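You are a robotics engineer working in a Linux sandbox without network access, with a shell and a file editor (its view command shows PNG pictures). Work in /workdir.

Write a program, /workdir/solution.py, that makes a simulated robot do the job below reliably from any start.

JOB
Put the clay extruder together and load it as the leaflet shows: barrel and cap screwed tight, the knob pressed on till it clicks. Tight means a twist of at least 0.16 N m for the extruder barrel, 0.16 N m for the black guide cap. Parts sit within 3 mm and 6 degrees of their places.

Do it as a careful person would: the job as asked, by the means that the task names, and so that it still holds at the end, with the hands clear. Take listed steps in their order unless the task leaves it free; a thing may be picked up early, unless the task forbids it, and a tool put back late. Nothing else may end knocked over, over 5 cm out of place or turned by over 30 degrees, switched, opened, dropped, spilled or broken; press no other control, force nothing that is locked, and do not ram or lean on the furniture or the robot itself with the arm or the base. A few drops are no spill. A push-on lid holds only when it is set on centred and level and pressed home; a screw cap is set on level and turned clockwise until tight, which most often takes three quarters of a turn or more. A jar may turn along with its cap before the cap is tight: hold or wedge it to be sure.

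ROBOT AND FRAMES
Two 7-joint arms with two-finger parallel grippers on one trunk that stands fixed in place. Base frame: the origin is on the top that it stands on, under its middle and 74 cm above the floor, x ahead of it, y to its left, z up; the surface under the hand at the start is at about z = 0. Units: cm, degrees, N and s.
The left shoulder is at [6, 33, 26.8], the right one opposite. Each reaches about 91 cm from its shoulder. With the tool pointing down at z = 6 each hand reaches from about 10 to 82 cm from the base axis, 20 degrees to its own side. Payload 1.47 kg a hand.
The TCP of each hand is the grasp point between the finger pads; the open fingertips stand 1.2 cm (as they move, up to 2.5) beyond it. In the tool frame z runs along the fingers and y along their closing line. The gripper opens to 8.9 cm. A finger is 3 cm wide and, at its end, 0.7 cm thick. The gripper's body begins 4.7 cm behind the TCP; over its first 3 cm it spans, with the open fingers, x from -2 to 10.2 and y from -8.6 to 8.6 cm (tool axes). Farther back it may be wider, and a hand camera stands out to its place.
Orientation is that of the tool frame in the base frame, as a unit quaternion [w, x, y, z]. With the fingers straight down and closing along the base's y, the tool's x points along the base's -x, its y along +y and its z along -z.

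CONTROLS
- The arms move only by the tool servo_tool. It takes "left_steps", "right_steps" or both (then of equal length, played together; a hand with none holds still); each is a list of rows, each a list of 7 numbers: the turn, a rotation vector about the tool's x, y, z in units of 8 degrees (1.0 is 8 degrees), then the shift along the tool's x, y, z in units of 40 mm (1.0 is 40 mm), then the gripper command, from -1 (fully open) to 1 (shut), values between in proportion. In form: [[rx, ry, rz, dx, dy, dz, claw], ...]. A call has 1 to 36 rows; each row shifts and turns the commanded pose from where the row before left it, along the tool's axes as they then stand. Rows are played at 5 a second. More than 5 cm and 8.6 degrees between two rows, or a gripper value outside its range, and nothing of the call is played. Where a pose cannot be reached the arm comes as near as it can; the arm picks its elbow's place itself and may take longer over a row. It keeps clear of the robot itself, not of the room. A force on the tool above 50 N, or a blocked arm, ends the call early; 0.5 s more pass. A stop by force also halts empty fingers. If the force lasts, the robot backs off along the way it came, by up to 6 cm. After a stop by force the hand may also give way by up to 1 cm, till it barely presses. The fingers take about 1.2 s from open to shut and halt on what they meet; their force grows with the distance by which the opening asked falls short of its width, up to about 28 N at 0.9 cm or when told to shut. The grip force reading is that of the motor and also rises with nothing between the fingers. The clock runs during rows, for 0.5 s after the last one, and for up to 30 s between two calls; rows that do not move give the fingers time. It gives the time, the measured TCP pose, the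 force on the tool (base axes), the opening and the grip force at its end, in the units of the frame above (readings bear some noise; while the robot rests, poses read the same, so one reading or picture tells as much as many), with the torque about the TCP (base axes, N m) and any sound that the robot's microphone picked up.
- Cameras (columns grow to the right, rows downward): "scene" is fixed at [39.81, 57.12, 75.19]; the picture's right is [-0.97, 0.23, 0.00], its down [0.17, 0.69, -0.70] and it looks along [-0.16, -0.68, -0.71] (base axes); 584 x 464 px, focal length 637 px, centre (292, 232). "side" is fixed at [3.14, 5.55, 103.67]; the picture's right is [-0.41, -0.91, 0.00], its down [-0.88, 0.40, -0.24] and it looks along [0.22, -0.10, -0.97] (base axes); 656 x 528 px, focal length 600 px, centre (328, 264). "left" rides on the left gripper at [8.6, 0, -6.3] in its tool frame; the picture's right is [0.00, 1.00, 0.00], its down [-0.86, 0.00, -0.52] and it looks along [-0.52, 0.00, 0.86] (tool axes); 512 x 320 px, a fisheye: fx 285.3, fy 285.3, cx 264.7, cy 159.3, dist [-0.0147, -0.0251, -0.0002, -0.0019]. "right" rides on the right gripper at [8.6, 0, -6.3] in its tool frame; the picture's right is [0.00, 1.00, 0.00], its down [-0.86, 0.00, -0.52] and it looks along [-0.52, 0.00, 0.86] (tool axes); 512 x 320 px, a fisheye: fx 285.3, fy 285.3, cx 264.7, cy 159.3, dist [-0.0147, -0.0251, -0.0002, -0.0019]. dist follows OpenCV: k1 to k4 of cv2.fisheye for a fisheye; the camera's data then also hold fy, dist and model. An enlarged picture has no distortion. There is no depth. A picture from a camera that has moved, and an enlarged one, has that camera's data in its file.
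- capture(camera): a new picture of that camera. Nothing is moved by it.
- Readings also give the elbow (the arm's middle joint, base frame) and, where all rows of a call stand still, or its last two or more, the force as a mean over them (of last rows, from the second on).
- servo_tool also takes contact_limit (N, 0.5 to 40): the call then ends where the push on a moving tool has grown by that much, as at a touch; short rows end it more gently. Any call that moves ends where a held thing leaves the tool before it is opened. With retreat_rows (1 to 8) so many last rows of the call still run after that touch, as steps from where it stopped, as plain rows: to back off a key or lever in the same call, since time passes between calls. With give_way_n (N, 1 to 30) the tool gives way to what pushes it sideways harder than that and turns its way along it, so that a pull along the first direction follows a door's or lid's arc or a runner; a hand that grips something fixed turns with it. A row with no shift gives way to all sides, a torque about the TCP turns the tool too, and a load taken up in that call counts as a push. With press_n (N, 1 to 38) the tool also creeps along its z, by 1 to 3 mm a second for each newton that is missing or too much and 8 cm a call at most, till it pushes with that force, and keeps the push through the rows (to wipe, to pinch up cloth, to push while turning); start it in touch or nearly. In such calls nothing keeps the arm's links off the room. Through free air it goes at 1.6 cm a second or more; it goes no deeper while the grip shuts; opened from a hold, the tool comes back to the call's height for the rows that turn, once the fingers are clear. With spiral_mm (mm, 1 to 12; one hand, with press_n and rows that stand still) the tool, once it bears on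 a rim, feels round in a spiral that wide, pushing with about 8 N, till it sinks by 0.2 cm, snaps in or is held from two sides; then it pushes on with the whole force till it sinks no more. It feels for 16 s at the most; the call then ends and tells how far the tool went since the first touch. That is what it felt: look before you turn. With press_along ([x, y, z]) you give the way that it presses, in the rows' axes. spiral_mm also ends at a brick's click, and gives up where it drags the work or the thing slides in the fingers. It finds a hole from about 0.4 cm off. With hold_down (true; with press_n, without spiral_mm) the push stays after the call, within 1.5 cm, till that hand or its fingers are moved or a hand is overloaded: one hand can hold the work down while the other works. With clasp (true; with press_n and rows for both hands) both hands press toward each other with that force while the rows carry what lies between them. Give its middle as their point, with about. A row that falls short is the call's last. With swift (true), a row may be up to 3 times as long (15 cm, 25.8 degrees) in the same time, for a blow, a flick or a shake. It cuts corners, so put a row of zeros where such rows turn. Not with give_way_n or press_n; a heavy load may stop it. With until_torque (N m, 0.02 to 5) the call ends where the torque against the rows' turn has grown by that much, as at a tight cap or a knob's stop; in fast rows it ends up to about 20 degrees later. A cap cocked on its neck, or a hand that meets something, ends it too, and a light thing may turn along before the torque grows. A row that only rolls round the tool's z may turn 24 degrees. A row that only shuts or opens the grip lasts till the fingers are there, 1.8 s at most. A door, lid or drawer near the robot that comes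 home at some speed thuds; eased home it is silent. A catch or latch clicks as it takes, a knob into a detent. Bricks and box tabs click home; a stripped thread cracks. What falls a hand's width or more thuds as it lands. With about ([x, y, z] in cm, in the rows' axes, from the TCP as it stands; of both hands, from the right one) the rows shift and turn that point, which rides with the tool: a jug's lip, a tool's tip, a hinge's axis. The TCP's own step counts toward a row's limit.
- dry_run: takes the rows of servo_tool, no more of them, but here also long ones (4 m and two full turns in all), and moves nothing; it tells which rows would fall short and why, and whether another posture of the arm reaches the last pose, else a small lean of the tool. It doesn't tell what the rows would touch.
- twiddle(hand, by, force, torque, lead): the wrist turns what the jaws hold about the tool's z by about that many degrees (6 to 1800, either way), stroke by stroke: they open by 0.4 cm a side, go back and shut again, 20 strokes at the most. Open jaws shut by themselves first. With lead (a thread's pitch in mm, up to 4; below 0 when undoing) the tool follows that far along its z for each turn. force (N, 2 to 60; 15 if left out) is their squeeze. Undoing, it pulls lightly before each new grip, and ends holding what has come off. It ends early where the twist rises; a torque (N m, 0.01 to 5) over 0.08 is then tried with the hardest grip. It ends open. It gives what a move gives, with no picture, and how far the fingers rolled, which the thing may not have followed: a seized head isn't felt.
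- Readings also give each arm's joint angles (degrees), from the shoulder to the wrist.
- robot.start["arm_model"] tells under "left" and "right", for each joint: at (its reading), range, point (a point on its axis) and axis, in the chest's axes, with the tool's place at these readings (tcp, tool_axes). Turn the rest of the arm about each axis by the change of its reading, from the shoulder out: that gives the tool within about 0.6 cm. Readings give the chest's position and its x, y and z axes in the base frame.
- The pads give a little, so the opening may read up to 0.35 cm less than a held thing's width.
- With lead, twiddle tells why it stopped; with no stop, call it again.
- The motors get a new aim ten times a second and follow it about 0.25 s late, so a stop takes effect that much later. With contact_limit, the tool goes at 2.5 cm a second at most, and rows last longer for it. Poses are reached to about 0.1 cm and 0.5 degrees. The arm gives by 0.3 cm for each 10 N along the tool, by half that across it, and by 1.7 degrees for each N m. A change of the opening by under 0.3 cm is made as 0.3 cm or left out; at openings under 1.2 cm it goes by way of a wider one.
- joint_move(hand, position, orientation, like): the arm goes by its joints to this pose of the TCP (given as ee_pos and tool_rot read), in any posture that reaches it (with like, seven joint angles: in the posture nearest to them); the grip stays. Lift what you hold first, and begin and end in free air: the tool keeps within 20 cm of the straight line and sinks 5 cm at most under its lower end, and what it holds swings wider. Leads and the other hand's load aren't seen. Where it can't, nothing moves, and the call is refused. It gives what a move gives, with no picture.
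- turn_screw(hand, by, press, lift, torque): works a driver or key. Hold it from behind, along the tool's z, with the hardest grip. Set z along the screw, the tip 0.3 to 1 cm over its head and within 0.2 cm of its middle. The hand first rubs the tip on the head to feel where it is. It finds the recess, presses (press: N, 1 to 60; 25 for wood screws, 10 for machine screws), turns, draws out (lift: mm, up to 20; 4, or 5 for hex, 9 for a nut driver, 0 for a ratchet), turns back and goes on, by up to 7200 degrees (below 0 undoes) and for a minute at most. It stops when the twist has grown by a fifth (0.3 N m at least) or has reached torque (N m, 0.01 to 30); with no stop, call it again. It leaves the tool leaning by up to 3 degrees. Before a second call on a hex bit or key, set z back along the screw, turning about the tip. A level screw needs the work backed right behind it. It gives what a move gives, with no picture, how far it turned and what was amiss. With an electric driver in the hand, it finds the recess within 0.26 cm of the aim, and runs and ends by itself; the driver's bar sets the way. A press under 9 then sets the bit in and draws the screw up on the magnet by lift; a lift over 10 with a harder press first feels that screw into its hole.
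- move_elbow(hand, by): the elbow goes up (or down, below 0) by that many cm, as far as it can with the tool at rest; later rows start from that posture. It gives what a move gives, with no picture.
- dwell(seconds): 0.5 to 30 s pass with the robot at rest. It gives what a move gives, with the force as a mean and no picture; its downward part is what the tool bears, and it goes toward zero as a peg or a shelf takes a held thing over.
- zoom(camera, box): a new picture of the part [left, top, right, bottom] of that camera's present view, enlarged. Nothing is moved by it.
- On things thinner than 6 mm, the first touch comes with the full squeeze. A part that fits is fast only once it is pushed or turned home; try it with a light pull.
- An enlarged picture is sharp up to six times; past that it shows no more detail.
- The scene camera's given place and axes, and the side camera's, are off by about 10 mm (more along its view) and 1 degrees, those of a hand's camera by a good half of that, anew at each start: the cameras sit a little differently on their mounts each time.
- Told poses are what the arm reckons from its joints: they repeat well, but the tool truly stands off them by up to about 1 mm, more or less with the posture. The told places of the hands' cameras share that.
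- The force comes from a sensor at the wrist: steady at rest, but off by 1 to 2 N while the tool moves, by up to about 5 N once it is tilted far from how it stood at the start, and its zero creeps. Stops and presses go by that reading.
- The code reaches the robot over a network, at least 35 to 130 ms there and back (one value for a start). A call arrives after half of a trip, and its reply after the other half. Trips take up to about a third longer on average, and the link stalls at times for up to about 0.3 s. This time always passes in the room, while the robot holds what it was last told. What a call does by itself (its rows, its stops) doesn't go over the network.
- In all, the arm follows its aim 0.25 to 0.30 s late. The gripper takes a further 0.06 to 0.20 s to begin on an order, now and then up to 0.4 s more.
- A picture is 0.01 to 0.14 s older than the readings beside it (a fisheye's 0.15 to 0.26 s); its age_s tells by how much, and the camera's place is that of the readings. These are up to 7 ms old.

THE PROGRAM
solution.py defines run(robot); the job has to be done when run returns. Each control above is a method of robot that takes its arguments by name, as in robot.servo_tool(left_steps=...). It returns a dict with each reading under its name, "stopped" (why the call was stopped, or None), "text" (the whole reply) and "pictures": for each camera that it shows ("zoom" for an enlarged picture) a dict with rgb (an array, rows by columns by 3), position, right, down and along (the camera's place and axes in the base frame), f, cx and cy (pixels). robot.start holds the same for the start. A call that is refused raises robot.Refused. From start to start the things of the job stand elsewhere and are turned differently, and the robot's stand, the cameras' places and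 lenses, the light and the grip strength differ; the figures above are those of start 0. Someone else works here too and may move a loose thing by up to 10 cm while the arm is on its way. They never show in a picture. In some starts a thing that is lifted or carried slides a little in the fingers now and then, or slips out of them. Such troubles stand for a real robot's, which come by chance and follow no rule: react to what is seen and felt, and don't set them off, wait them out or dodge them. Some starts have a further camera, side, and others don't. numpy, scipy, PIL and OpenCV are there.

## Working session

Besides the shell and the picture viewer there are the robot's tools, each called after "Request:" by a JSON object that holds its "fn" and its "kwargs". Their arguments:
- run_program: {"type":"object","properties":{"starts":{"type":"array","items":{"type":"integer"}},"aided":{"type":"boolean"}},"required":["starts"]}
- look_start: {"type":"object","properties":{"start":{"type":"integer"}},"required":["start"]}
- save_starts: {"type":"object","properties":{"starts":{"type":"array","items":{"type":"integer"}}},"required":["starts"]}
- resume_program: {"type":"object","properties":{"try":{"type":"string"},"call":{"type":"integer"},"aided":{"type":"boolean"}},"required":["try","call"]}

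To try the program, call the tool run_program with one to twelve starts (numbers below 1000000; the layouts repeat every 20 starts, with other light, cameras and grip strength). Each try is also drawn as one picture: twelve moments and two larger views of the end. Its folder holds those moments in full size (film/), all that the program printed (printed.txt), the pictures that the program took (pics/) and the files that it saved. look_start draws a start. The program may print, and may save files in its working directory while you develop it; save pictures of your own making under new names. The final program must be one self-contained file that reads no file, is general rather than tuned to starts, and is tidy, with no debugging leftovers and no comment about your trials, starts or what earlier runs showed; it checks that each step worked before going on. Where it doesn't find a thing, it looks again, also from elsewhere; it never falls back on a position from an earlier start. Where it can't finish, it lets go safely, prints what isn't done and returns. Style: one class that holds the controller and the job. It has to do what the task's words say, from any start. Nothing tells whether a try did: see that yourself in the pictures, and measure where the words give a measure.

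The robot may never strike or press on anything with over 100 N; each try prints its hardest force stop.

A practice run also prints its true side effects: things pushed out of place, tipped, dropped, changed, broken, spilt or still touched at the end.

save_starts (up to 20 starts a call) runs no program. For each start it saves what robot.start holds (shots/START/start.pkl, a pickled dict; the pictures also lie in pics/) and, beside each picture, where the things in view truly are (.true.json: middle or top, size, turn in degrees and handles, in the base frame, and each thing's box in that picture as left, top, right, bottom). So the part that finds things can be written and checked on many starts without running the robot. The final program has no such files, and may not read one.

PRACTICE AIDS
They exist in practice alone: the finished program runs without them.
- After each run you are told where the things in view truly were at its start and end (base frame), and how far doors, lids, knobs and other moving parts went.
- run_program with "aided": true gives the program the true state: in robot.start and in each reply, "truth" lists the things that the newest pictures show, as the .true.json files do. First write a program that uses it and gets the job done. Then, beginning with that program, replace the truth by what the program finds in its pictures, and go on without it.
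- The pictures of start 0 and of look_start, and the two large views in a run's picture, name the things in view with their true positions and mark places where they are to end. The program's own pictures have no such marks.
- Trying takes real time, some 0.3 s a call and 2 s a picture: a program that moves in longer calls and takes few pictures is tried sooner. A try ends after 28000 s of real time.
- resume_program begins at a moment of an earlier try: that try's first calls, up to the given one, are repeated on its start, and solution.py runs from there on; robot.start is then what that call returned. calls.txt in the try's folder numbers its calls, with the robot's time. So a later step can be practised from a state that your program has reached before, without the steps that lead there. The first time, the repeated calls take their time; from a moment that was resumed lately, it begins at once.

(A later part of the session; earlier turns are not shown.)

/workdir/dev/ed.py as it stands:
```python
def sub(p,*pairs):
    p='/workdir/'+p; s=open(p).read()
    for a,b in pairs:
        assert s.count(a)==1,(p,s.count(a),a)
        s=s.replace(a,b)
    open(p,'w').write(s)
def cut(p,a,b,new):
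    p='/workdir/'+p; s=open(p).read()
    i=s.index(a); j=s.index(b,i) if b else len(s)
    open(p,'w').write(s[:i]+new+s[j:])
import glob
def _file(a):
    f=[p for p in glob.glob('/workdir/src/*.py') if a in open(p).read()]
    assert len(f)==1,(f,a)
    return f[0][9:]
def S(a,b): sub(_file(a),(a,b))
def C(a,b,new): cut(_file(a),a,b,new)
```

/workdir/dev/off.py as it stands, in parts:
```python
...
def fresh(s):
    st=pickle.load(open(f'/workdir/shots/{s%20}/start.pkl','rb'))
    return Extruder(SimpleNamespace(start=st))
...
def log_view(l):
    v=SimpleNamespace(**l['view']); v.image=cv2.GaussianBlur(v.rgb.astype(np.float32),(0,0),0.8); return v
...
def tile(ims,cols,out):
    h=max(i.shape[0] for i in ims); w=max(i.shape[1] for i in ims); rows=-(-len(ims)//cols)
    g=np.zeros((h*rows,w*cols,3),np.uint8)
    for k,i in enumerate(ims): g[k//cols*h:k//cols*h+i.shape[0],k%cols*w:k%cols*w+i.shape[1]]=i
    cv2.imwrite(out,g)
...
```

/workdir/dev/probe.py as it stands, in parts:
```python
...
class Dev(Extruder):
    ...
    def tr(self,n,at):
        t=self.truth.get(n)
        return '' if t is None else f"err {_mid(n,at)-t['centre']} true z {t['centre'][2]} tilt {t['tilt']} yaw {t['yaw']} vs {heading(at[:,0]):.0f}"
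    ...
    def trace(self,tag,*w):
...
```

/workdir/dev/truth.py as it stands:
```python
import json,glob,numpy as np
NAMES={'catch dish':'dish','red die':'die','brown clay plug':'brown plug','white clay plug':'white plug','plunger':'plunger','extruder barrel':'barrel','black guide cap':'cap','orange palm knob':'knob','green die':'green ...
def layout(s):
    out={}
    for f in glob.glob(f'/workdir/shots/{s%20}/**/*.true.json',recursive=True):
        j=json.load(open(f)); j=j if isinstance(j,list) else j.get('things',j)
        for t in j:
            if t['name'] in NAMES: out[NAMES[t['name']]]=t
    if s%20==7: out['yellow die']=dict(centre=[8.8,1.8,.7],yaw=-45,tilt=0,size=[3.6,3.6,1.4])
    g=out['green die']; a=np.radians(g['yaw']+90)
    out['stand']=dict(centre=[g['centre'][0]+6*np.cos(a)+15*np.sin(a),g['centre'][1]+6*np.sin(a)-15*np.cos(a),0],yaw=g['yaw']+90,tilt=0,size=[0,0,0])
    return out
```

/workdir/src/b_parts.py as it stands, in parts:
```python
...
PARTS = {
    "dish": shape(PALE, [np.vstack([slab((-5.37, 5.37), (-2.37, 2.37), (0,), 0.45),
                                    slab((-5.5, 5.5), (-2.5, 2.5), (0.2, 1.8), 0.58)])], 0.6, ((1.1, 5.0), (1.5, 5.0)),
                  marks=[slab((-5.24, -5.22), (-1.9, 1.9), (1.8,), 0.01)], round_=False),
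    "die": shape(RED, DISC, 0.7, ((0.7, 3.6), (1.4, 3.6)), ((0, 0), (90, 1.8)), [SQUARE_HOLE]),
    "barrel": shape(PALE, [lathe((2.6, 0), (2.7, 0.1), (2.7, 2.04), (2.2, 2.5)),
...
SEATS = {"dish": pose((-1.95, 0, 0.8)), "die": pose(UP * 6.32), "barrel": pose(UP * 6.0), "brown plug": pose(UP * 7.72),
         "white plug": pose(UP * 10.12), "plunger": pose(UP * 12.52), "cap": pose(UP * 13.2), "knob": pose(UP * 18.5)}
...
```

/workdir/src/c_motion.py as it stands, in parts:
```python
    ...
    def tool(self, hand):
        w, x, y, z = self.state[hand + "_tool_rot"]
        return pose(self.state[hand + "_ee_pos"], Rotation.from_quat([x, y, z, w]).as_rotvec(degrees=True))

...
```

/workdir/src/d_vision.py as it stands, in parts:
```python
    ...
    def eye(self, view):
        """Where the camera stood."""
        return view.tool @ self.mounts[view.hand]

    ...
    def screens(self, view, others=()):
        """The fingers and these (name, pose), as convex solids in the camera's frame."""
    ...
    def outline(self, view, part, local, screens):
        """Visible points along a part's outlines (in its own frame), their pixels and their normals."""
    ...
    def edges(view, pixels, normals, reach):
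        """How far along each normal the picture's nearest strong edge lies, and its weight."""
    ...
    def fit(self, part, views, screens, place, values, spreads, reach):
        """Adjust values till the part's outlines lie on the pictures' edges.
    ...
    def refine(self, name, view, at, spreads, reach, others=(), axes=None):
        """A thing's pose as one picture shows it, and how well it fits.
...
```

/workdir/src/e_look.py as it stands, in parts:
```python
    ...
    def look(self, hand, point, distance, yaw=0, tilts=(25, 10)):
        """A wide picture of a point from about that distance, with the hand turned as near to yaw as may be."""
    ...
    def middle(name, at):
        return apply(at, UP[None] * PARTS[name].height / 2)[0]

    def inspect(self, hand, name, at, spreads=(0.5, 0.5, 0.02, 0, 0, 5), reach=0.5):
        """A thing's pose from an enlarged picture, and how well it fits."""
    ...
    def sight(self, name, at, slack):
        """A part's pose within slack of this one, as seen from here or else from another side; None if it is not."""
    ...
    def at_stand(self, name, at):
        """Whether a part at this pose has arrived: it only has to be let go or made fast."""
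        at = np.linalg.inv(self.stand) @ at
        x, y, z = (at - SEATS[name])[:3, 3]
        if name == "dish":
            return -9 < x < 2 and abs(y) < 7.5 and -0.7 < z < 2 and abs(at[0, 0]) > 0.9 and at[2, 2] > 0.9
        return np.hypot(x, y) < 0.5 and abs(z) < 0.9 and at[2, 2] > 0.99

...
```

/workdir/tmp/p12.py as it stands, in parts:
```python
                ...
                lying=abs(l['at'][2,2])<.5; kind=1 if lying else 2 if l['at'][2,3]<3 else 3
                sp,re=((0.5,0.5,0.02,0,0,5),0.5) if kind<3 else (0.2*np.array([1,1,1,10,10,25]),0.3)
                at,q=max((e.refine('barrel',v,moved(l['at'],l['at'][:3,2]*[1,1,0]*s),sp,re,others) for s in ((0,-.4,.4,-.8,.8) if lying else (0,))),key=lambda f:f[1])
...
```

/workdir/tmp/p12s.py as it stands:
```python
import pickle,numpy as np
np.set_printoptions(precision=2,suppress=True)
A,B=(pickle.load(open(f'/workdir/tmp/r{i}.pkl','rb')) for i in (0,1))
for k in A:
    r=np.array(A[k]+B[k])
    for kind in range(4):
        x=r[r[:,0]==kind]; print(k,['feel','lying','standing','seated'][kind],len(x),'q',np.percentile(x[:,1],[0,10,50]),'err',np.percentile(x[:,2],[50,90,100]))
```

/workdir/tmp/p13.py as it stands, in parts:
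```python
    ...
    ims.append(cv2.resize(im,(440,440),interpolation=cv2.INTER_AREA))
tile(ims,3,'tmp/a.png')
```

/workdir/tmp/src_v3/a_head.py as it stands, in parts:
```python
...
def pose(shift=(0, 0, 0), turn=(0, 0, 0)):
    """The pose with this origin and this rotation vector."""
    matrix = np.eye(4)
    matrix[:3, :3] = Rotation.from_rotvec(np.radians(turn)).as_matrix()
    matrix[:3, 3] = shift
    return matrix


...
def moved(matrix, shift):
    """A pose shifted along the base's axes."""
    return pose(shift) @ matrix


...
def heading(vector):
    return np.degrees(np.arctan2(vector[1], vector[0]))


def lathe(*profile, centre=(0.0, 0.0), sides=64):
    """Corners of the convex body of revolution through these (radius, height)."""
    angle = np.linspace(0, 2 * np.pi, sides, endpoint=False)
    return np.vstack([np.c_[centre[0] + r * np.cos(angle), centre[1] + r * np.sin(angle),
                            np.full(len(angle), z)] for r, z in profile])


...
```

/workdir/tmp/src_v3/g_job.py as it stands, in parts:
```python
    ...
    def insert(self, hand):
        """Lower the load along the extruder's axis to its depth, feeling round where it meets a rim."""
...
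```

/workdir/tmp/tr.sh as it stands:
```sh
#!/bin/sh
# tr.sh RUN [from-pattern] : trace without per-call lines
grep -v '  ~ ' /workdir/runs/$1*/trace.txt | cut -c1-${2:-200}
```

```bash
cd /workdir && cat > tmp/e4.py <<'E'
import sys; sys.path.insert(0,'dev')
from ed import *
S('''[lathe((2.6, 0), (2.7, 0.1), (2.7, 2.04), (2.2, 2.5)),
                           lathe((2.2, 2.5), (2.2, 7.2), (2.12, 8.0))],''','''[lathe((2.6, 0), (2.7, 0.1), (2.7, 2.15), (2.2, 2.52)),
                           lathe((2.2, 2.52), (2.2, 7.5), (2.18, 8.0))],''')
S('''        if name == "dish":
            return [(side * at[:3, 1], at @ pose(turn=(0, 0, end))) for end in (0, 180) for side in (1, -1)]
''','''        if name == "dish":  # it reaches away from the camera, which then stays clear of the stand
            return [(there[:3, 1], there) for there in (at, at @ pose(turn=(0, 0, 180)))]
''')
S('''            costs += 8 * (np.linalg.norm((paths - balked) * [4, 4, 4, 1], axis=(2, 3)).min(axis=1) < 3.5)
''','''            for weights in ((0, 0, 0, 1), (4, 4, 4, 1)):  # the same place, and there the same turn too
                costs += 4 * (np.linalg.norm((paths - balked) * weights, axis=(2, 3)).min(axis=1) < 3.5)
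''')
C('''        starts = [at]
        if name == "die":''','''    def sight(''','''        starts = [at]
        if name == "die" and at[2, 2] > 0.8:  # its hole may be turned any way
            starts = [at @ pose(turn=(0, 0, yaw)) for yaw in range(0, 90, 15)]
        elif name == "dish" or abs(at[2, 2]) < 0.3:  # its long sides fit wherever along them it lies
            way = at[:3, 0 if name == "dish" else 2] * [1, 1, 0]
            starts = [moved(at, way * shift) for shift in (0, -0.35, 0.35, -0.7, 0.7)]
        at, quality = max((self.refine(name, view, start, spreads, reach, others) for start in starts),
                          key=lambda fit: fit[1])
        if len(starts) > 1:
            at, quality = self.refine(name, view, at, spreads, reach / 2, others)
        self.trace("inspect", name, view, at, quality)
        return at, quality

''')
S('''        return np.hypot(x, y) < 0.5 and abs(z) < 0.9 and at[2, 2] > 0.99
''','''        return np.hypot(x, y) < 0.5 and abs(z) < 0.9 and at[2, 2] > 0.99 and self.askew(name, at) < 3.5

    @staticmethod
    def askew(name, at):
        """How far a part at this pose in the stand's frame is turned from lying square to it, if that matters."""
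        return abs((heading(at[:, 0]) + 45) % 90 - 45) if name in ("dish", "die") else 0.0
''')
C('''        at = self.sight(name, self.stands[self.busy] @ SEATS[name], 0.2)
''','''    # ---- the job''','''        at = self.sight(name, self.stands[self.busy] @ SEATS[name], 0.2)
        if at is None:
            return False
        at = np.linalg.inv(self.stands[self.busy]) @ at
        self.trace("check", name, at)
        return (np.linalg.norm((at - SEATS[name])[:3, 3]) < 0.3 and at[2, 2] > np.cos(np.radians(5))
                and self.askew(name, at) < 4.5)

''')
E
python3 tmp/e4.py; sh tmp/tr.sh 055_start96 170 | grep -B5 -A4 "slipped"; sh tmp/tr.sh 054_start89 170 | grep -B4 -A2 "slipped"; grep -B4 "die has slipped" runs/055_start96/trace.txt | cut -c1-250
```

```text
[115 199s] inspect dish q 0.64 err [ 0.1  -0.08  0.12] true z 1.7 tilt 0 yaw -90.0 vs 0
[115 199s] check dish [-2.05 -0.03  0.92] [0.3 0.2 0.1]
[115 199s] SNAPSHOT die
[118 210s] hover die left cost 7.1 yaw -240 lean (-45, 0, 0.5) hold 0 score 0.81 err [ 0.08 -0.15  0.  ] true z 0.7 tilt 0 yaw -19.0 vs -1
[120 215s] inspect die q 0.23 err [6.37 1.96 0.  ] true z 0.7 tilt 0 yaw -13.0 vs 29
[123 220s] TROUBLE the die has slipped out
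[145 253s] pinned die [10.82 24.44  0.28] views 3 q 0.82 tilt 2 err [-0.04 -0.07 -0.09] true z 0.7 tilt 0 yaw -13.0 vs 163
[145 253s] SNAPSHOT die2
[148 277s] hover die left cost 8.8 yaw 90 lean (-35, 0, 0) hold 0 score 0.89 err [ 0.07 -0.1   0.  ] true z 0.7 tilt 0 yaw -13.0 vs 163
[150 282s] inspect die q 0.59 err [0.04 0.   0.02] true z 0.7 tilt 0 yaw -13.0 vs 165
[159 280s] hover barrel right cost 2.7 yaw -60 lean (35, 0, 0) hold 0 score 0.82 err [-0.13 -0.    0.  ] true z 2.5 tilt 95 yaw -139.0 vs 122
[161 283s] inspect barrel q 0.43 err [-0.11  0.03  0.  ] true z 2.5 tilt 95 yaw -139.0 vs 122
[166 292s] feel barrel q 0.56 0.56 open 4.35 d [-0.07  0.03  0.05] [-0.  -1.7  0.1] mid [1.04 0.03 1.83] err [-0.05  0.07 -0.09] true z 13.5 tilt 95 yaw -140.0 vs 125
[169 302s] feel barrel q 0.59 0.59 open 4.35 d [0.   0.01 0.01] [ 0.   0.1 -0. ] mid [1.04 0.04 1.84] err [-0.07  0.13  0.01] true z 15.3 tilt 1 yaw -31.0 vs 120
[170 307s] TROUBLE the barrel has slipped out
[188 338s] pinned barrel [38.01  2.75  2.5 ] views 3 q 0.73 tilt 95 err [-0.01  0.08  0.03] true z 2.5 tilt 95 yaw 38.0 vs 119
[188 338s] SNAPSHOT barrel2
[120 215s] inspect die q 0.23 err [6.37 1.96 0.  ] true z 0.7 tilt 0 yaw -13.0 vs 29
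[121 217s]   ~ servo l 2 [-21.15  17.42   4.72] yaw -240.2 [-20.3   35.18] F [1.6, -1.5, -1.3] [0.26, 0.23, 0.07] o 5.41 0.0  miss [-0.03 -0.02  0.01]
[122 218s]   ~ servo l 5 [-21.16  17.42   3.15] yaw -240.2 [-20.3   35.18] F [2.1, -1.2, -1.5] [0.27, 0.3, 0.14] o 5.41 0.0  miss [-0.04 -0.02 -0.01]
[123 220s]   ~ servo l 3 [-21.17  17.43   3.14] yaw -240.2 [-20.23  35.15] F [2.0, -1.2, -1.6] [0.26, 0.29, 0.13] o 0.0 21.5 
[123 220s] TROUBLE the die has slipped out
```

```bash
cd /workdir && cat > tmp/p15.py <<'E'
import os; os.environ['OMP_NUM_THREADS']='1'
import sys; sys.path.insert(0,'dev')
from off import *
R=[]
for d in sorted(glob.glob('runs/0[45][45]*/log.pkl'))[int(sys.argv[1])::2]:
    e=fresh(int(d.split('start')[1].split('/')[0]))
    for l in pickle.load(open(d,'rb')):
        if l['tag']!='inspect': continue
        n=l['name']; e.mounts,e.stand,e.things,e.fitted=l['mounts'],l['stand'],l['things'],l['fitted']; v=log_view(l)
        e.zoom=lambda *a:v; tr=l['truth'][n]; at0=l['things'].get(n)
        if at0 is None: continue
        seat=np.linalg.norm((at0-e.stand@SEATS[n])[:3,3])<0.05
        if seat and n not in('die','barrel','dish'): continue
        at,q=e.inspect('left',n,at0,*((0.2*np.array([1,1,1,10,10,25]),0.3) if seat else ()))
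        yaw=(heading(at[:,0])-tr['yaw']+45)%90-45
        R.append((n,seat,q,np.linalg.norm(e.middle(n,at)-tr['centre']),yaw,tr['tilt'],d[5:16],v.n,np.linalg.norm((at-at0)[:3,3])))
pickle.dump(R,open(f'tmp/r{sys.argv[1]}.pkl','wb'))
E
python3 tmp/p15.py 0 & python3 tmp/p15.py 1; wait; python3 - <<'E'
import pickle,numpy as np
np.set_printoptions(precision=2,suppress=True)
R=sum((pickle.load(open(f'/workdir/tmp/r{i}.pkl','rb')) for i in (0,1)),[])
for n in sorted({r[0] for r in R}):
  for seat in (0,1):
    T=np.array([r[2:5]+r[8:] for r in R if r[0]==n and r[1]==seat and r[3]<1]); F=[round(r[2],2) for r in R if r[0]==n and r[1]==seat and r[3]>=1]
    if len(T): print(n,seat,len(T),'q',np.sort(T[:,0])[:3],'err',np.percentile(T[:,1],[50,90,100]),('yaw',np.sort(np.abs(T[:,2]))[-3:]) if n in('die','dish') else '',('off',np.sort(T[:,3])[-3:]) if seat else '','false',F)
E
```

```text
barrel 0 87 q [0.2  0.26 0.28] err [0.11 0.32 0.57]   false []
barrel 1 28 q [0.5  0.5  0.52] err [0.13 0.17 0.2 ]  ('off', array([0.18, 0.19, 0.19])) false []
brown plug 0 33 q [0.62 0.77 0.82] err [0.06 0.12 0.22]   false [0.0]
cap 0 31 q [0.37 0.44 0.51] err [0.06 0.12 0.17]   false [0.0]
die 0 36 q [0.25 0.27 0.28] err [0.09 0.12 0.22] ('yaw', array([0.62, 0.63, 1.79]))  false [0.0, 0.0, 0.0, 0.19, 0.0, 0.18]
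die 1 28 q [0.6  0.62 0.65] err [0.14 0.18 0.19] ('yaw', array([0.45, 0.71, 0.73])) ('off', array([0.15, 0.24, 0.26])) false []
dish 0 39 q [0.28 0.29 0.33] err [0.11 0.25 0.3 ] ('yaw', array([0.57, 0.62, 0.63]))  false [0.32, 0.26, 0.32, 0.26, 0.4, 0.32, 0.38, 0.36, 0.3, 0.33, 0.32, 0.3, 0.32, 0.0, 0.0]
dish 1 29 q [0.45 0.57 0.57] err [0.16 0.22 0.7 ] ('yaw', array([0.53, 0.54, 0.6 ])) ('off', array([0.23, 0.24, 0.75])) false []
knob 0 39 q [0.55 0.65 0.83] err [0.07 0.14 0.23]   false []
plunger 0 40 q [0.55 0.62 0.64] err [0.09 0.13 0.23]   false [0.1, 0.2]
white plug 0 37 q [0.57 0.72 0.77] err [0.09 0.15 0.21]   false [0.05]
```

```bash
cd /workdir && cat > tmp/p16.py <<'E'
import sys; sys.path.insert(0,'dev')
from off import *
R=sum((pickle.load(open(f'/workdir/tmp/r{i}.pkl','rb')) for i in (0,1)),[])
sel=sorted([r for r in R if r[3]<1 and not r[1] and r[0]=='barrel'],key=lambda r:r[2])[:3]+sorted([r for r in R if r[3]<1 and not r[1] and r[0]=='die'],key=lambda r:r[2])[:2]+[r for r in R if r[0]=='dish' and r[1] and .5<r[3]<1]
ims=[]
for r in sel:
    d='runs/'+r[6]; e=fresh(int(d.split('start')[1])); l=[l for l in pickle.load(open(d+'/log.pkl','rb')) if l['tag']=='inspect' and l['view']['n']==r[7]][0]
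    n=l['name']; e.mounts,e.stand,e.things,e.fitted=l['mounts'],l['stand'],l['things'],l['fitted']; v=log_view(l); e.zoom=lambda *a:v
    at,q=e.inspect('left',n,l['things'][n],*((0.2*np.array([1,1,1,10,10,25]),0.3) if r[1] else ())); print(r[0],r[6],r[7],round(q,2),e.middle(n,at)-l['truth'][n]['centre'],r[5])
    _,px,nm=e.outline(v,PARTS[n],np.linalg.inv(e.eye(v))@at,e.screens(v)); off,w=e.edges(v,px,nm,3.0)
    im=v.rgb[...,::-1].copy()
    for p,o,k in zip(px,off,w): cv2.circle(im,tuple(np.round(p*16).astype(int)),14,(0,200,0) if k>0 and abs(o)<1.5 else (255,0,0) if k==0 else (0,0,255),-1,cv2.LINE_AA,4)
    ims.append(cv2.resize(im,(400,400),interpolation=cv2.INTER_AREA))
tile(ims,3,'tmp/a.png')
E
python3 tmp/p16.py
```

```text
barrel 055_start90 168 0.2 [-0.45  0.17 -0.  ] 95
barrel 055_start90 138 0.26 [-0.45  0.21 -0.  ] 95
barrel 045_start75 187 0.28 [-0.06  0.19  0.01] 95
die 054_start81 125 0.25 [0.12 0.09 0.02] 0
die 045_start77 113 0.27 [0.08 0.01 0.02] 0
dish 045_start70 109 0.59 [0.7  0.01 0.05] 0
```

View /workdir/tmp/a.png

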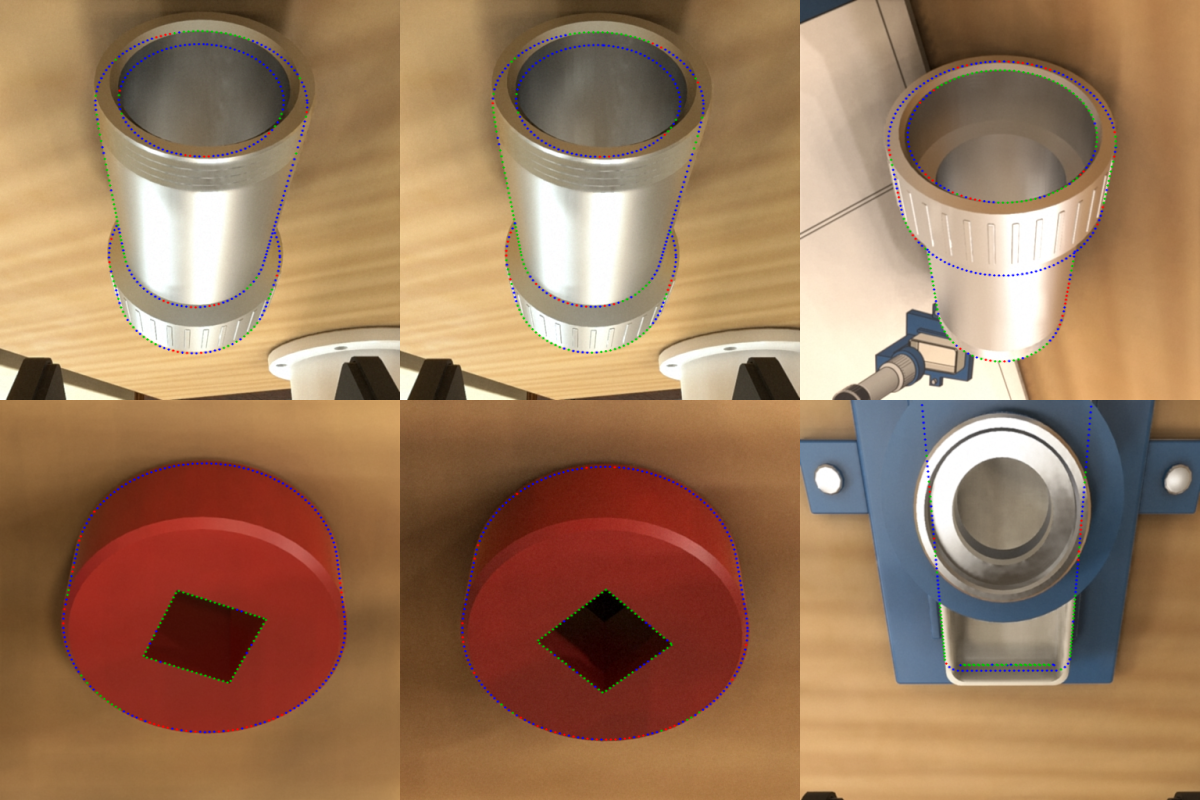

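```bash
cd /workdir && cat > tmp/e5.py <<'E'
import sys; sys.path.insert(0,'dev')
from ed import *
S('''def inspect(self, hand, name, at, spreads=(0.5, 0.5, 0.02, 0, 0, 5), reach=0.5):''','''def inspect(self, hand, name, at, spreads=(0.5, 0.5, 0.08, 0, 0, 5), reach=0.5):''')
S('''[moved(at, way * shift) for shift in (0, -0.35, 0.35, -0.7, 0.7)]''','''[moved(at, way * shift * spreads[0]) for shift in (0, -0.7, 0.7, -1.4, 1.4)]''')
E
python3 tmp/e5.py; cat > tmp/p15s.py <<'E'
import pickle,numpy as np
np.set_printoptions(precision=2,suppress=True)
R=sum((pickle.load(open(f'/workdir/tmp/r{i}.pkl','rb')) for i in (0,1)),[])
for n in sorted({r[0] for r in R}):
  for seat in (0,1):
    T=np.array([r[2:5]+r[8:] for r in R if r[0]==n and r[1]==seat and r[3]<1]); F=[round(r[2],2) for r in R if r[0]==n and r[1]==seat and r[3]>=1 and '045_start76'!=r[6]]
    if len(T): print(n,seat,len(T),'q',np.sort(T[:,0])[:3],'err',np.percentile(T[:,1],[50,90,100]),('yaw',np.sort(np.abs(T[:,2]))[-2:]) if n in('die','dish') else '',('off',np.sort(T[:,3])[-3:]) if seat else '','false',F)
E
python3 tmp/p15.py 0 & python3 tmp/p15.py 1; wait; python3 tmp/p15s.py
```

```text
barrel 0 87 q [0.24 0.28 0.29] err [0.11 0.19 0.53]   false []
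barrel 1 28 q [0.5  0.5  0.52] err [0.13 0.17 0.2 ]  ('off', array([0.18, 0.19, 0.19])) false []
brown plug 0 33 q [0.79 0.8  0.81] err [0.08 0.15 0.19]   false [0.0]
cap 0 31 q [0.78 0.8  0.81] err [0.09 0.13 0.16]   false [0.0]
die 0 36 q [0.64 0.75 0.75] err [0.14 0.18 0.19] ('yaw', array([0.83, 1.02]))  false [0.0, 0.0, 0.0, 0.16, 0.0, 0.19]
die 1 28 q [0.6  0.62 0.65] err [0.14 0.18 0.19] ('yaw', array([0.71, 0.73])) ('off', array([0.15, 0.24, 0.26])) false []
dish 0 39 q [0.31 0.37 0.45] err [0.11 0.22 0.27] ('yaw', array([0.64, 0.64]))  false [0.0, 0.0]
dish 1 29 q [0.52 0.57 0.57] err [0.16 0.22 0.31] ('yaw', array([0.54, 0.6 ])) ('off', array([0.24, 0.24, 0.27])) false []
knob 0 39 q [0.56 0.74 0.87] err [0.09 0.14 0.22]   false []
plunger 0 40 q [0.53 0.62 0.64] err [0.09 0.14 0.21]   false [0.11, 0.18]
white plug 0 37 q [0.63 0.84 0.84] err [0.08 0.16 0.22]   false [0.05]
```

```bash
cd /workdir && cat > tmp/e6.py <<'E'
import sys; sys.path.insert(0,'dev')
from ed import *
S('''        if quality < 0.22 or not self.near''','''        if quality < (0.2 if name in SHINY else 0.35) or not self.near''')
S('''REVERSIBLE = ("die", "brown plug", "white plug")
''','''REVERSIBLE = ("die", "brown plug", "white plug")
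SHINY = ("dish", "barrel")  # they mirror the table, so that less of their outlines shows
''')
C('''    def sight(self''','''    def at_stand(''','''    def sightings(self, name, at, slack):
        """A part's poses within slack of this one, as seen from here and then from two other sides."""
        hand = self.busy
        for turn in (0, 100, 100):
            with suppress(Trouble):
                if turn:
                    self.look(hand, self.middle(name, at), 24, heading(self.tool(hand)[:, 1]) - 90 + turn, (20, 10))
                seen, quality = self.inspect(hand, name, at, slack * np.array([1, 1, 1, 10, 10, 25]), 1.5 * slack)
                if quality > 0.3:
                    yield seen

''')
S('''seen = self.sight(name, at, 0.4)''','''seen = next(self.sightings(name, at, 0.4), None)''')
C('''        at = self.sight(name, self.stands[self.busy] @ SEATS[name], 0.2)
''','''    # ---- the job''','''        stand = self.stands[self.busy]
        for seen in self.sightings(name, stand @ SEATS[name], 0.2):
            at = np.linalg.inv(stand) @ seen
            self.trace("check", name, at)
            level = at[2, 2] > np.cos(np.radians(5))
            if level and np.linalg.norm((at - SEATS[name])[:3, 3]) < 0.3 and self.askew(name, at) < 4.5:
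                return True
        return False

''')
E
python3 tmp/e6.py; sed -i "s/^V=.*/V={'1.7':[lathe((1.7,8.0)),base],'1.8':[lathe((1.8,8.0)),base]}/;s/(0.5,0.5,0.02,0,0,5)/(0.5,0.5,0.08,0,0,5)/" tmp/p12.py && export OMP_NUM_THREADS=1; python3 tmp/p12.py 0 & python3 tmp/p12.py 1; wait; python3 tmp/p12s.py
```

```text
1.7 feel 105 q [0.31 0.41 0.55] err [0.13 0.25 0.49]
1.7 lying 35 q [0.37 0.41 0.5 ] err [0.14 0.2  0.51]
1.7 standing 22 q [0.5  0.55 0.62] err [0.09 0.16 0.18]
1.7 seated 20 q [0.48 0.52 0.62] err [0.12 0.14 0.21]
1.8 feel 105 q [0.2  0.35 0.46] err [0.15 0.26 0.49]
1.8 lying 35 q [0.37 0.41 0.49] err [0.14 0.24 0.51]
1.8 standing 22 q [0.44 0.52 0.57] err [0.11 0.16 0.17]
1.8 seated 20 q [0.39 0.44 0.53] err [0.07 0.11 0.16]
```

```bash
cd /workdir && ls && wc -l src/*.py && cat build.sh && cat src/a_head.py src/b_parts.py
```

```text
build.sh
dev
pics
runs
shots
solution.py
src
start0
tmp
  113 src/a_head.py
  117 src/b_parts.py
  383 src/c_motion.py
  419 src/d_vision.py
  201 src/e_look.py
  272 src/f_handle.py
  192 src/g_job.py
 1697 total
#!/bin/sh
# build.sh [dev hook]: join the sources into solution.py
cd /workdir; cat src/*.py $1 > solution.py; python3 -c "import solution"
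"""Put the clay extruder together and load it, in the order of its leaflet.

Units are cm, degrees, N and N m. A pose is a 4 x 4 matrix in the base frame; a
part's own frame has its origin under its middle and its z along its axis.
"""
import heapq
from contextlib import suppress
from itertools import islice, product
from types import SimpleNamespace

import cv2
import numpy as np
from scipy.spatial import ConvexHull
from scipy.spatial.transform import Rotation

HANDS = ("left", "right")
OTHER = {"left": "right", "right": "left"}
UP = np.array([0.0, 0.0, 1.0])
WIDE_OPEN = 8.88
TRAVEL_FLOOR = 8.0  # hands and loads travel above every loose thing
WORK_RADIUS = 56.0  # how far from the stand a loose thing is looked for
HOVER = 11.0  # how far above a grip the hand takes its first look
DESCENT = (HOVER, 5, 2.5, 0)
LEEWAY = 1.8  # how much wider than a thing the fingers open
TIGHT = 0.26  # the twist to which threads are tightened, well over the 0.16 N m asked for
ATTEMPTS = 10  # for each part


class Trouble(Exception):
    """A step did not go as it should."""


def pose(shift=(0, 0, 0), turn=(0, 0, 0)):
    """The pose with this origin and this rotation vector."""
    matrix = np.eye(4)
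    matrix[:3, :3] = Rotation.from_rotvec(np.radians(turn)).as_matrix()
    matrix[:3, 3] = shift
    return matrix


def turn_of(matrix):
    """The rotation vector of a pose."""
    return Rotation.from_matrix(matrix[..., :3, :3]).as_rotvec(degrees=True)


def apply(matrix, points):
    """Points carried by a pose, or by each of a stack of poses."""
    return points @ np.swapaxes(matrix[..., :3, :3], -1, -2) + matrix[..., None, :3, 3]


def moved(matrix, shift):
    """A pose shifted along the base's axes."""
    return pose(shift) @ matrix


def raised(tool, height):
    """A tool pose that much higher, reached without moving along the fingers' closing line."""
    way = UP - tool[:3, 1] * tool[2, 1]
    return moved(tool, way * height / way[2])


def unit(vector):
    return vector / np.linalg.norm(vector)


def downward(point, yaw, tilt=0.0):
    """A tool pose with the fingers down, leant by tilt about their closing line."""
    return pose(point, (0, 0, yaw)) @ pose(turn=(0, 180 + tilt, 0))


def heading(vector):
    return np.degrees(np.arctan2(vector[1], vector[0]))


def lathe(*profile, centre=(0.0, 0.0), sides=64):
    """Corners of the convex body of revolution through these (radius, height)."""
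    angle = np.linspace(0, 2 * np.pi, sides, endpoint=False)
    return np.vstack([np.c_[centre[0] + r * np.cos(angle), centre[1] + r * np.sin(angle),
                            np.full(len(angle), z)] for r, z in profile])


def slab(xs, ys, zs, corner=0.06):
    """Corners of a box whose upright edges are rounded."""
    ring = lathe((corner, 0.0), sides=32)[:, :2]
    ring += np.where(ring >= 0, [xs[1] - corner, ys[1] - corner], [xs[0] + corner, ys[0] + corner])
    return np.vstack([np.c_[ring, np.full(len(ring), z)] for z in zs])


def prism(at, half=(0.0, 0.0), rounding=0.0, heights=(0.0, 1.0), offset=0.0):
    """An upright obstacle: a rectangle round a pose's origin, grown by rounding."""
    axis = at[:2, 0] / np.linalg.norm(at[:2, 0])
    return [*(at[:2, 3] + offset * axis), *axis, *half, rounding, *heights]


def fingertip(opening):
    """How far the fingertips stand beyond the TCP; they swing on 5.5 cm links."""
    return np.sqrt(5.5 ** 2 - (opening / 2 - 0.9) ** 2) - 3.0


# The right arm as spheres (link, x, y, z from its foot with all joints at zero, radius).
# The left arm is its mirror image.
ARM_SPHERES = np.array([
    (0, 0, 0, 3, 5.2), (0, 0, 0, 8, 5.2), (0, 0, 0, 13, 5.2), (0, 0, 0, 18, 5.2),
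    (1, 0, 0, 23, 5.2), (1, 0, -1, 26.8, 5.5), (1, 0, 6.5, 26.8, 5.5),
    (2, 0, 7, 33, 5.5), (2, 0, 6, 40, 5.5), (2, 0, 0, 41, 5.5),
    (3, 0, 0, 48, 5.3), (3, 2, 0, 53, 5.3), (3, 5.25, 0, 56, 5.5),
    (4, 5.25, -6.5, 56, 5.2), (4, 1.5, -6, 61, 5), (4, -2.5, -5, 66, 5), (4, -2.5, 0, 66, 5),
    (4, -2.5, 0, 71, 4.8), (5, -2.5, 0, 76, 4.8), (5, -2.5, -3.5, 81, 4.4),
    (5, -2.5, -6, 86, 4.2), (5, -2.5, -6, 90.3, 4.4),
    (6, -2.5, 2, 90.3, 4.8), (6, -6.3, 0, 91.5, 4.6), (6, -10.1, 0, 93, 4.6)])
MAST_SPHERES = np.array([(-0.24 * (z - 12), 0, z, 2.8) for z in range(13, 110, 3)])
ROBOT_PRISMS = [prism(pose(), rounding=5.1, heights=(0, 10)),
                prism(pose(), (8.6, 2.3), 0.5, (9.5, 12.7), offset=-2.4)]
# The fixed trunk and the flange of an arm's foot, as far as they hide the table from a camera.
FLANGE_SPHERES = np.insert(lathe((5.2, 0.5), sides=22), 3, 1.1, axis=1)
TRUNK_SPHERES = np.array([(0, 0, z, 5.0) for z in (0, 3, 6, 8)] + [(x, 0, 11, 3.0) for x in (-6, -2, 2, 4.5)])


def shape(colour, pieces, pinch=0.0, holds=(), rests=((0, 0),), marks=(), round_=True, coloured=None):
    """What is known of a thing.

    pieces are its convex solids, of which the first `coloured` have its colour; marks are flat
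    outlines on it. pinch is how high above its foot the fingertips end when it is taken standing.
    holds are the places where it can be taken (height along its axis, width), and rests the ways
    in which it can lie (tilt, height of its origin); of both, the usual one comes first.
    """
    corners = np.vstack(pieces)
    spheres = []
    for piece in pieces:
        low, high = piece.min(axis=0), piece.max(axis=0)
        radius = (high - low).min() / 2
        steps = [np.linspace(a + radius, b - radius, int((b - a) / (2 * radius) + 0.95)) for a, b in zip(low, high)]
        centres = np.stack(np.meshgrid(*steps), axis=-1).reshape(-1, 3)
        if round_:
            spans = np.maximum(np.hypot(centres[:, :1], centres[:, 1:2]), 1e-6)
            centres[:, :2] *= np.minimum(1, (high[0] - radius) / spans)
        spheres.append(np.c_[centres, np.full(len(centres), radius)])
    faces = [np.unique(ConvexHull(piece).equations.round(4), axis=0) for piece in pieces]
    return SimpleNamespace(colour=colour, pieces=pieces, marks=list(marks), pinch=pinch, holds=holds, rests=rests,
                           round=round_, coloured=coloured or len(pieces), corners=corners, faces=faces,
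                           height=corners[:, 2].max(), spheres=np.vstack(spheres))


UNSEEN, WOOD, PALE, BLACK, BROWN, RED, ORANGE, GREEN, YELLOW, BLUE = range(10)
DISC = [lathe((1.7, 0), (1.8, 0.1), (1.8, 1.3), (1.7, 1.4))]
PLUG = [lathe((1.48, 0), (1.6, 0.12), (1.6, 2.3), (1.48, 2.42))]
SQUARE_HOLE = np.array([(x, y, 1.4) for x in (-0.6, 0.6) for y in (-0.6, 0.6)])
PLUG_HOLDS = ((1.2, 3.2), (2.2, 3.2))
PARTS = {
    "dish": shape(PALE, [np.vstack([slab((-5.37, 5.37), (-2.37, 2.37), (0,), 0.45),
                                    slab((-5.5, 5.5), (-2.5, 2.5), (0.2, 1.8), 0.58)])], 0.6, ((1.1, 5.0), (1.5, 5.0)),
                  marks=[slab((-5.24, -5.22), (-1.9, 1.9), (1.8,), 0.01)], round_=False),
    "die": shape(RED, DISC, 0.7, ((0.7, 3.6), (1.4, 3.6)), ((0, 0), (90, 1.8)), [SQUARE_HOLE]),
    "barrel": shape(PALE, [lathe((2.6, 0), (2.7, 0.1), (2.7, 2.15), (2.2, 2.52)),
                           lathe((2.2, 2.52), (2.2, 7.5), (2.18, 8.0))],
                    4.6, ((5.2, 4.4), (6.8, 4.4), (1.0, 5.4)), ((95, 2.85), (0, 0), (180, 8.0)),
                    [lathe((1.7, 8.0)), lathe((2.24, 0))]),
    "brown plug": shape(BROWN, PLUG, 1.1, PLUG_HOLDS, ((0, 0), (90, 1.6))),
    "white plug": shape(PALE, PLUG, 1.1, PLUG_HOLDS, ((0, 0), (90, 1.6))),
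    "plunger": shape(BLACK, [lathe((1.57, 0), (1.65, 0.08), (1.65, 1.07)), lathe((0.6, 1.07), (0.6, 5.9)),
                             lathe((0.4, 5.9), (0.4, 6.7), (0.3, 6.8))],
                     2.4, ((4.2, 1.2), (0.55, 3.3)), ((0, 0), (102, 1.84)), coloured=1),
    "cap": shape(BLACK, [lathe((2.75, 0), (2.8, 0.05), (2.8, 1.55), (2.75, 1.6))],
                 0.35, ((0.8, 5.6), (1.4, 5.6)), ((0, 0), (90, 2.8), (180, 1.6))),
    "knob": shape(ORANGE, [lathe((1.8, 0), (1.9, 0.1), (1.9, 1.48), (1.62, 1.97), (0.81, 2.14), (0.1, 2.2))],
                  0.25, ((0.8, 3.8), (1.3, 3.8)), ((0, 0), (90, 1.9), (180, 2.2))),
    "green die": shape(GREEN, DISC),
    "yellow die": shape(YELLOW, DISC),
    # The stand's origin is under its collar, and its x points to the post.
    "stand": shape(BLUE, [slab((-8.47, 6.17), (-4.975, 4.975), (0, 0.8)), slab((-1.1, 1.1), (-7.17, 7.17), (0, 0.62)),
                          slab((3.65, 5.78), (-1.52, 1.52), (0.8, 5.89)), slab((2.5, 5.78), (-1.52, 1.52), (4.88, 5.89)),
                          lathe((3.19, 4.88), (3.19, 5.89)), lathe((2.14, 5.89), (2.14, 6.86), (2.09, 6.91)),
                          lathe((0.4, 0.62), (0.4, 0.9), centre=(0, 6.19)),
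                          lathe((0.4, 0.62), (0.4, 0.9), centre=(0, -6.19))], round_=False, coloured=5),
}
LOOSE = [name for name in PARTS if name != "stand"]
REVERSIBLE = ("die", "brown plug", "white plug")
SHINY = ("dish", "barrel")  # they mirror the table, so that less of their outlines shows
# Parts that are hollow below: radii that lie in the shade of the hollow, and last one on the rim round it.
HOLLOWS = {"cap": [*np.linspace(1.4, 2.2, 9), 2.55], "knob": [0.0, 0.15, 0.3, 1.0]}
# Where each part ends, in the stand's frame.
SEATS = {"dish": pose((-1.95, 0, 0.8)), "die": pose(UP * 6.32), "barrel": pose(UP * 6.0), "brown plug": pose(UP * 7.72),
         "white plug": pose(UP * 10.12), "plunger": pose(UP * 12.52), "cap": pose(UP * 13.2), "knob": pose(UP * 18.5)}
# How high a part's foot is where it first can touch the extruder, and where the fingers have taken it far enough.
ENTRIES = {"die": (6.9, 6.4), "barrel": (7.0, 6.5), "brown plug": (14.0, 13.5), "white plug": (14.0, 13.5),
           "plunger": (14.0, 12.55), "cap": (19.4, 13.75), "knob": (19.4, 18.62)}
# The barrel's tube as staves, so that a camera can look into its mouth.
STAVE = np.array([(x, side * 0.2 * x, z) for x in (1.85, 2.1) for side in (-1, 1) for z in (0, 7.9)])
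STAVES = [ConvexHull(apply(pose(turn=(0, 0, yaw)), STAVE)).equations for yaw in np.arange(0, 360, 22.5)]
# The leaflet's origin is the middle of its lower edge; its x points to its back.
LEAFLET = np.array([(x, y, z) for y in (-21, 21) for x, z in ((0, 0), (14.1, 26.5), (19.3, 26.5), (19.3, 0))])
# Colours as (red less green, blue less green, brightness), in logarithms and against the table's wood.
COLOURS = np.float32([
           (WOOD, 0, 0, 0), (WOOD, 0, 0, -0.4), (WOOD, -0.04, 0.06, 0), (PALE, -0.18, 0.26, 0.35),
           (PALE, -0.16, 0.22, 0.0), (BLACK, -0.2, 0.3, -0.6), (BLACK, -0.12, 0.2, -0.9),
           (BROWN, 0.27, 0.03, -0.33), (BROWN, 0.24, 0.04, -0.7), (RED, 0.5, 0.2, -0.3),
           (RED, 0.27, 0.2, -0.05), (RED, 0.55, 0.2, -0.7), (ORANGE, 0.37, -0.27, -0.1),
           (ORANGE, 0.25, -0.14, 0.05), (GREEN, -0.52, -0.05, -0.2), (YELLOW, 0, -0.36, 0.05),
           (BLUE, -0.46, 0.6, -0.15), (BLUE, -0.46, 0.6, -0.6)])
TINTS = np.float32([(1, 0, 1 / 3), (-1, -1, 1 / 3), (0, 1, 1 / 3)])
# Where each hand looks from above, as (hand, x, y, yaw).
STATIONS = {hand: [(hand, x, side * y, side * yaw) for x, y, yaw in
                   ((30, 24, 0), (36, -4, 0), (20, 2, 0), (46, 12, 0), (34, 34, 60), (34, 0, 180), (20, 20, -60))]
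            for hand, side in (("left", 1), ("right", -1))}


class Extruder:
    """Controller and job."""

    def __init__(self, robot):
        self.robot = robot
        self.state = robot.start
        self.random = np.random.default_rng(0)
        self.arms = {hand: self.read_arm(hand) for hand in HANDS}
        self.claws = {hand: -1.0 for hand in HANDS}
        self.loads = {hand: None for hand in HANDS}
        self.aims = {hand: self.tool(hand) for hand in HANDS}
        self.mounts = {hand: self.read_mount(hand) for hand in HANDS}
        self.stands = {}
        self.rays = {}
        self.lenses = {hand: self.view(hand, robot.start["pictures"][hand]) for hand in HANDS}
        self.busy = None
        self.balked = {hand: [] for hand in HANDS}
        self.stand = self.leaflet = None
        self.things = {}
        self.parted = {}  # where each thing last left the fingers
        self.fitted = {}
        self.own_floor = [(x, y, r + 2) for hand in HANDS for x, y, _, r in self.body(hand)]
        self.own_floor += [(*arm.foot[:2], 14) for arm in self.arms.values()]
        self.open_floor = {}
```

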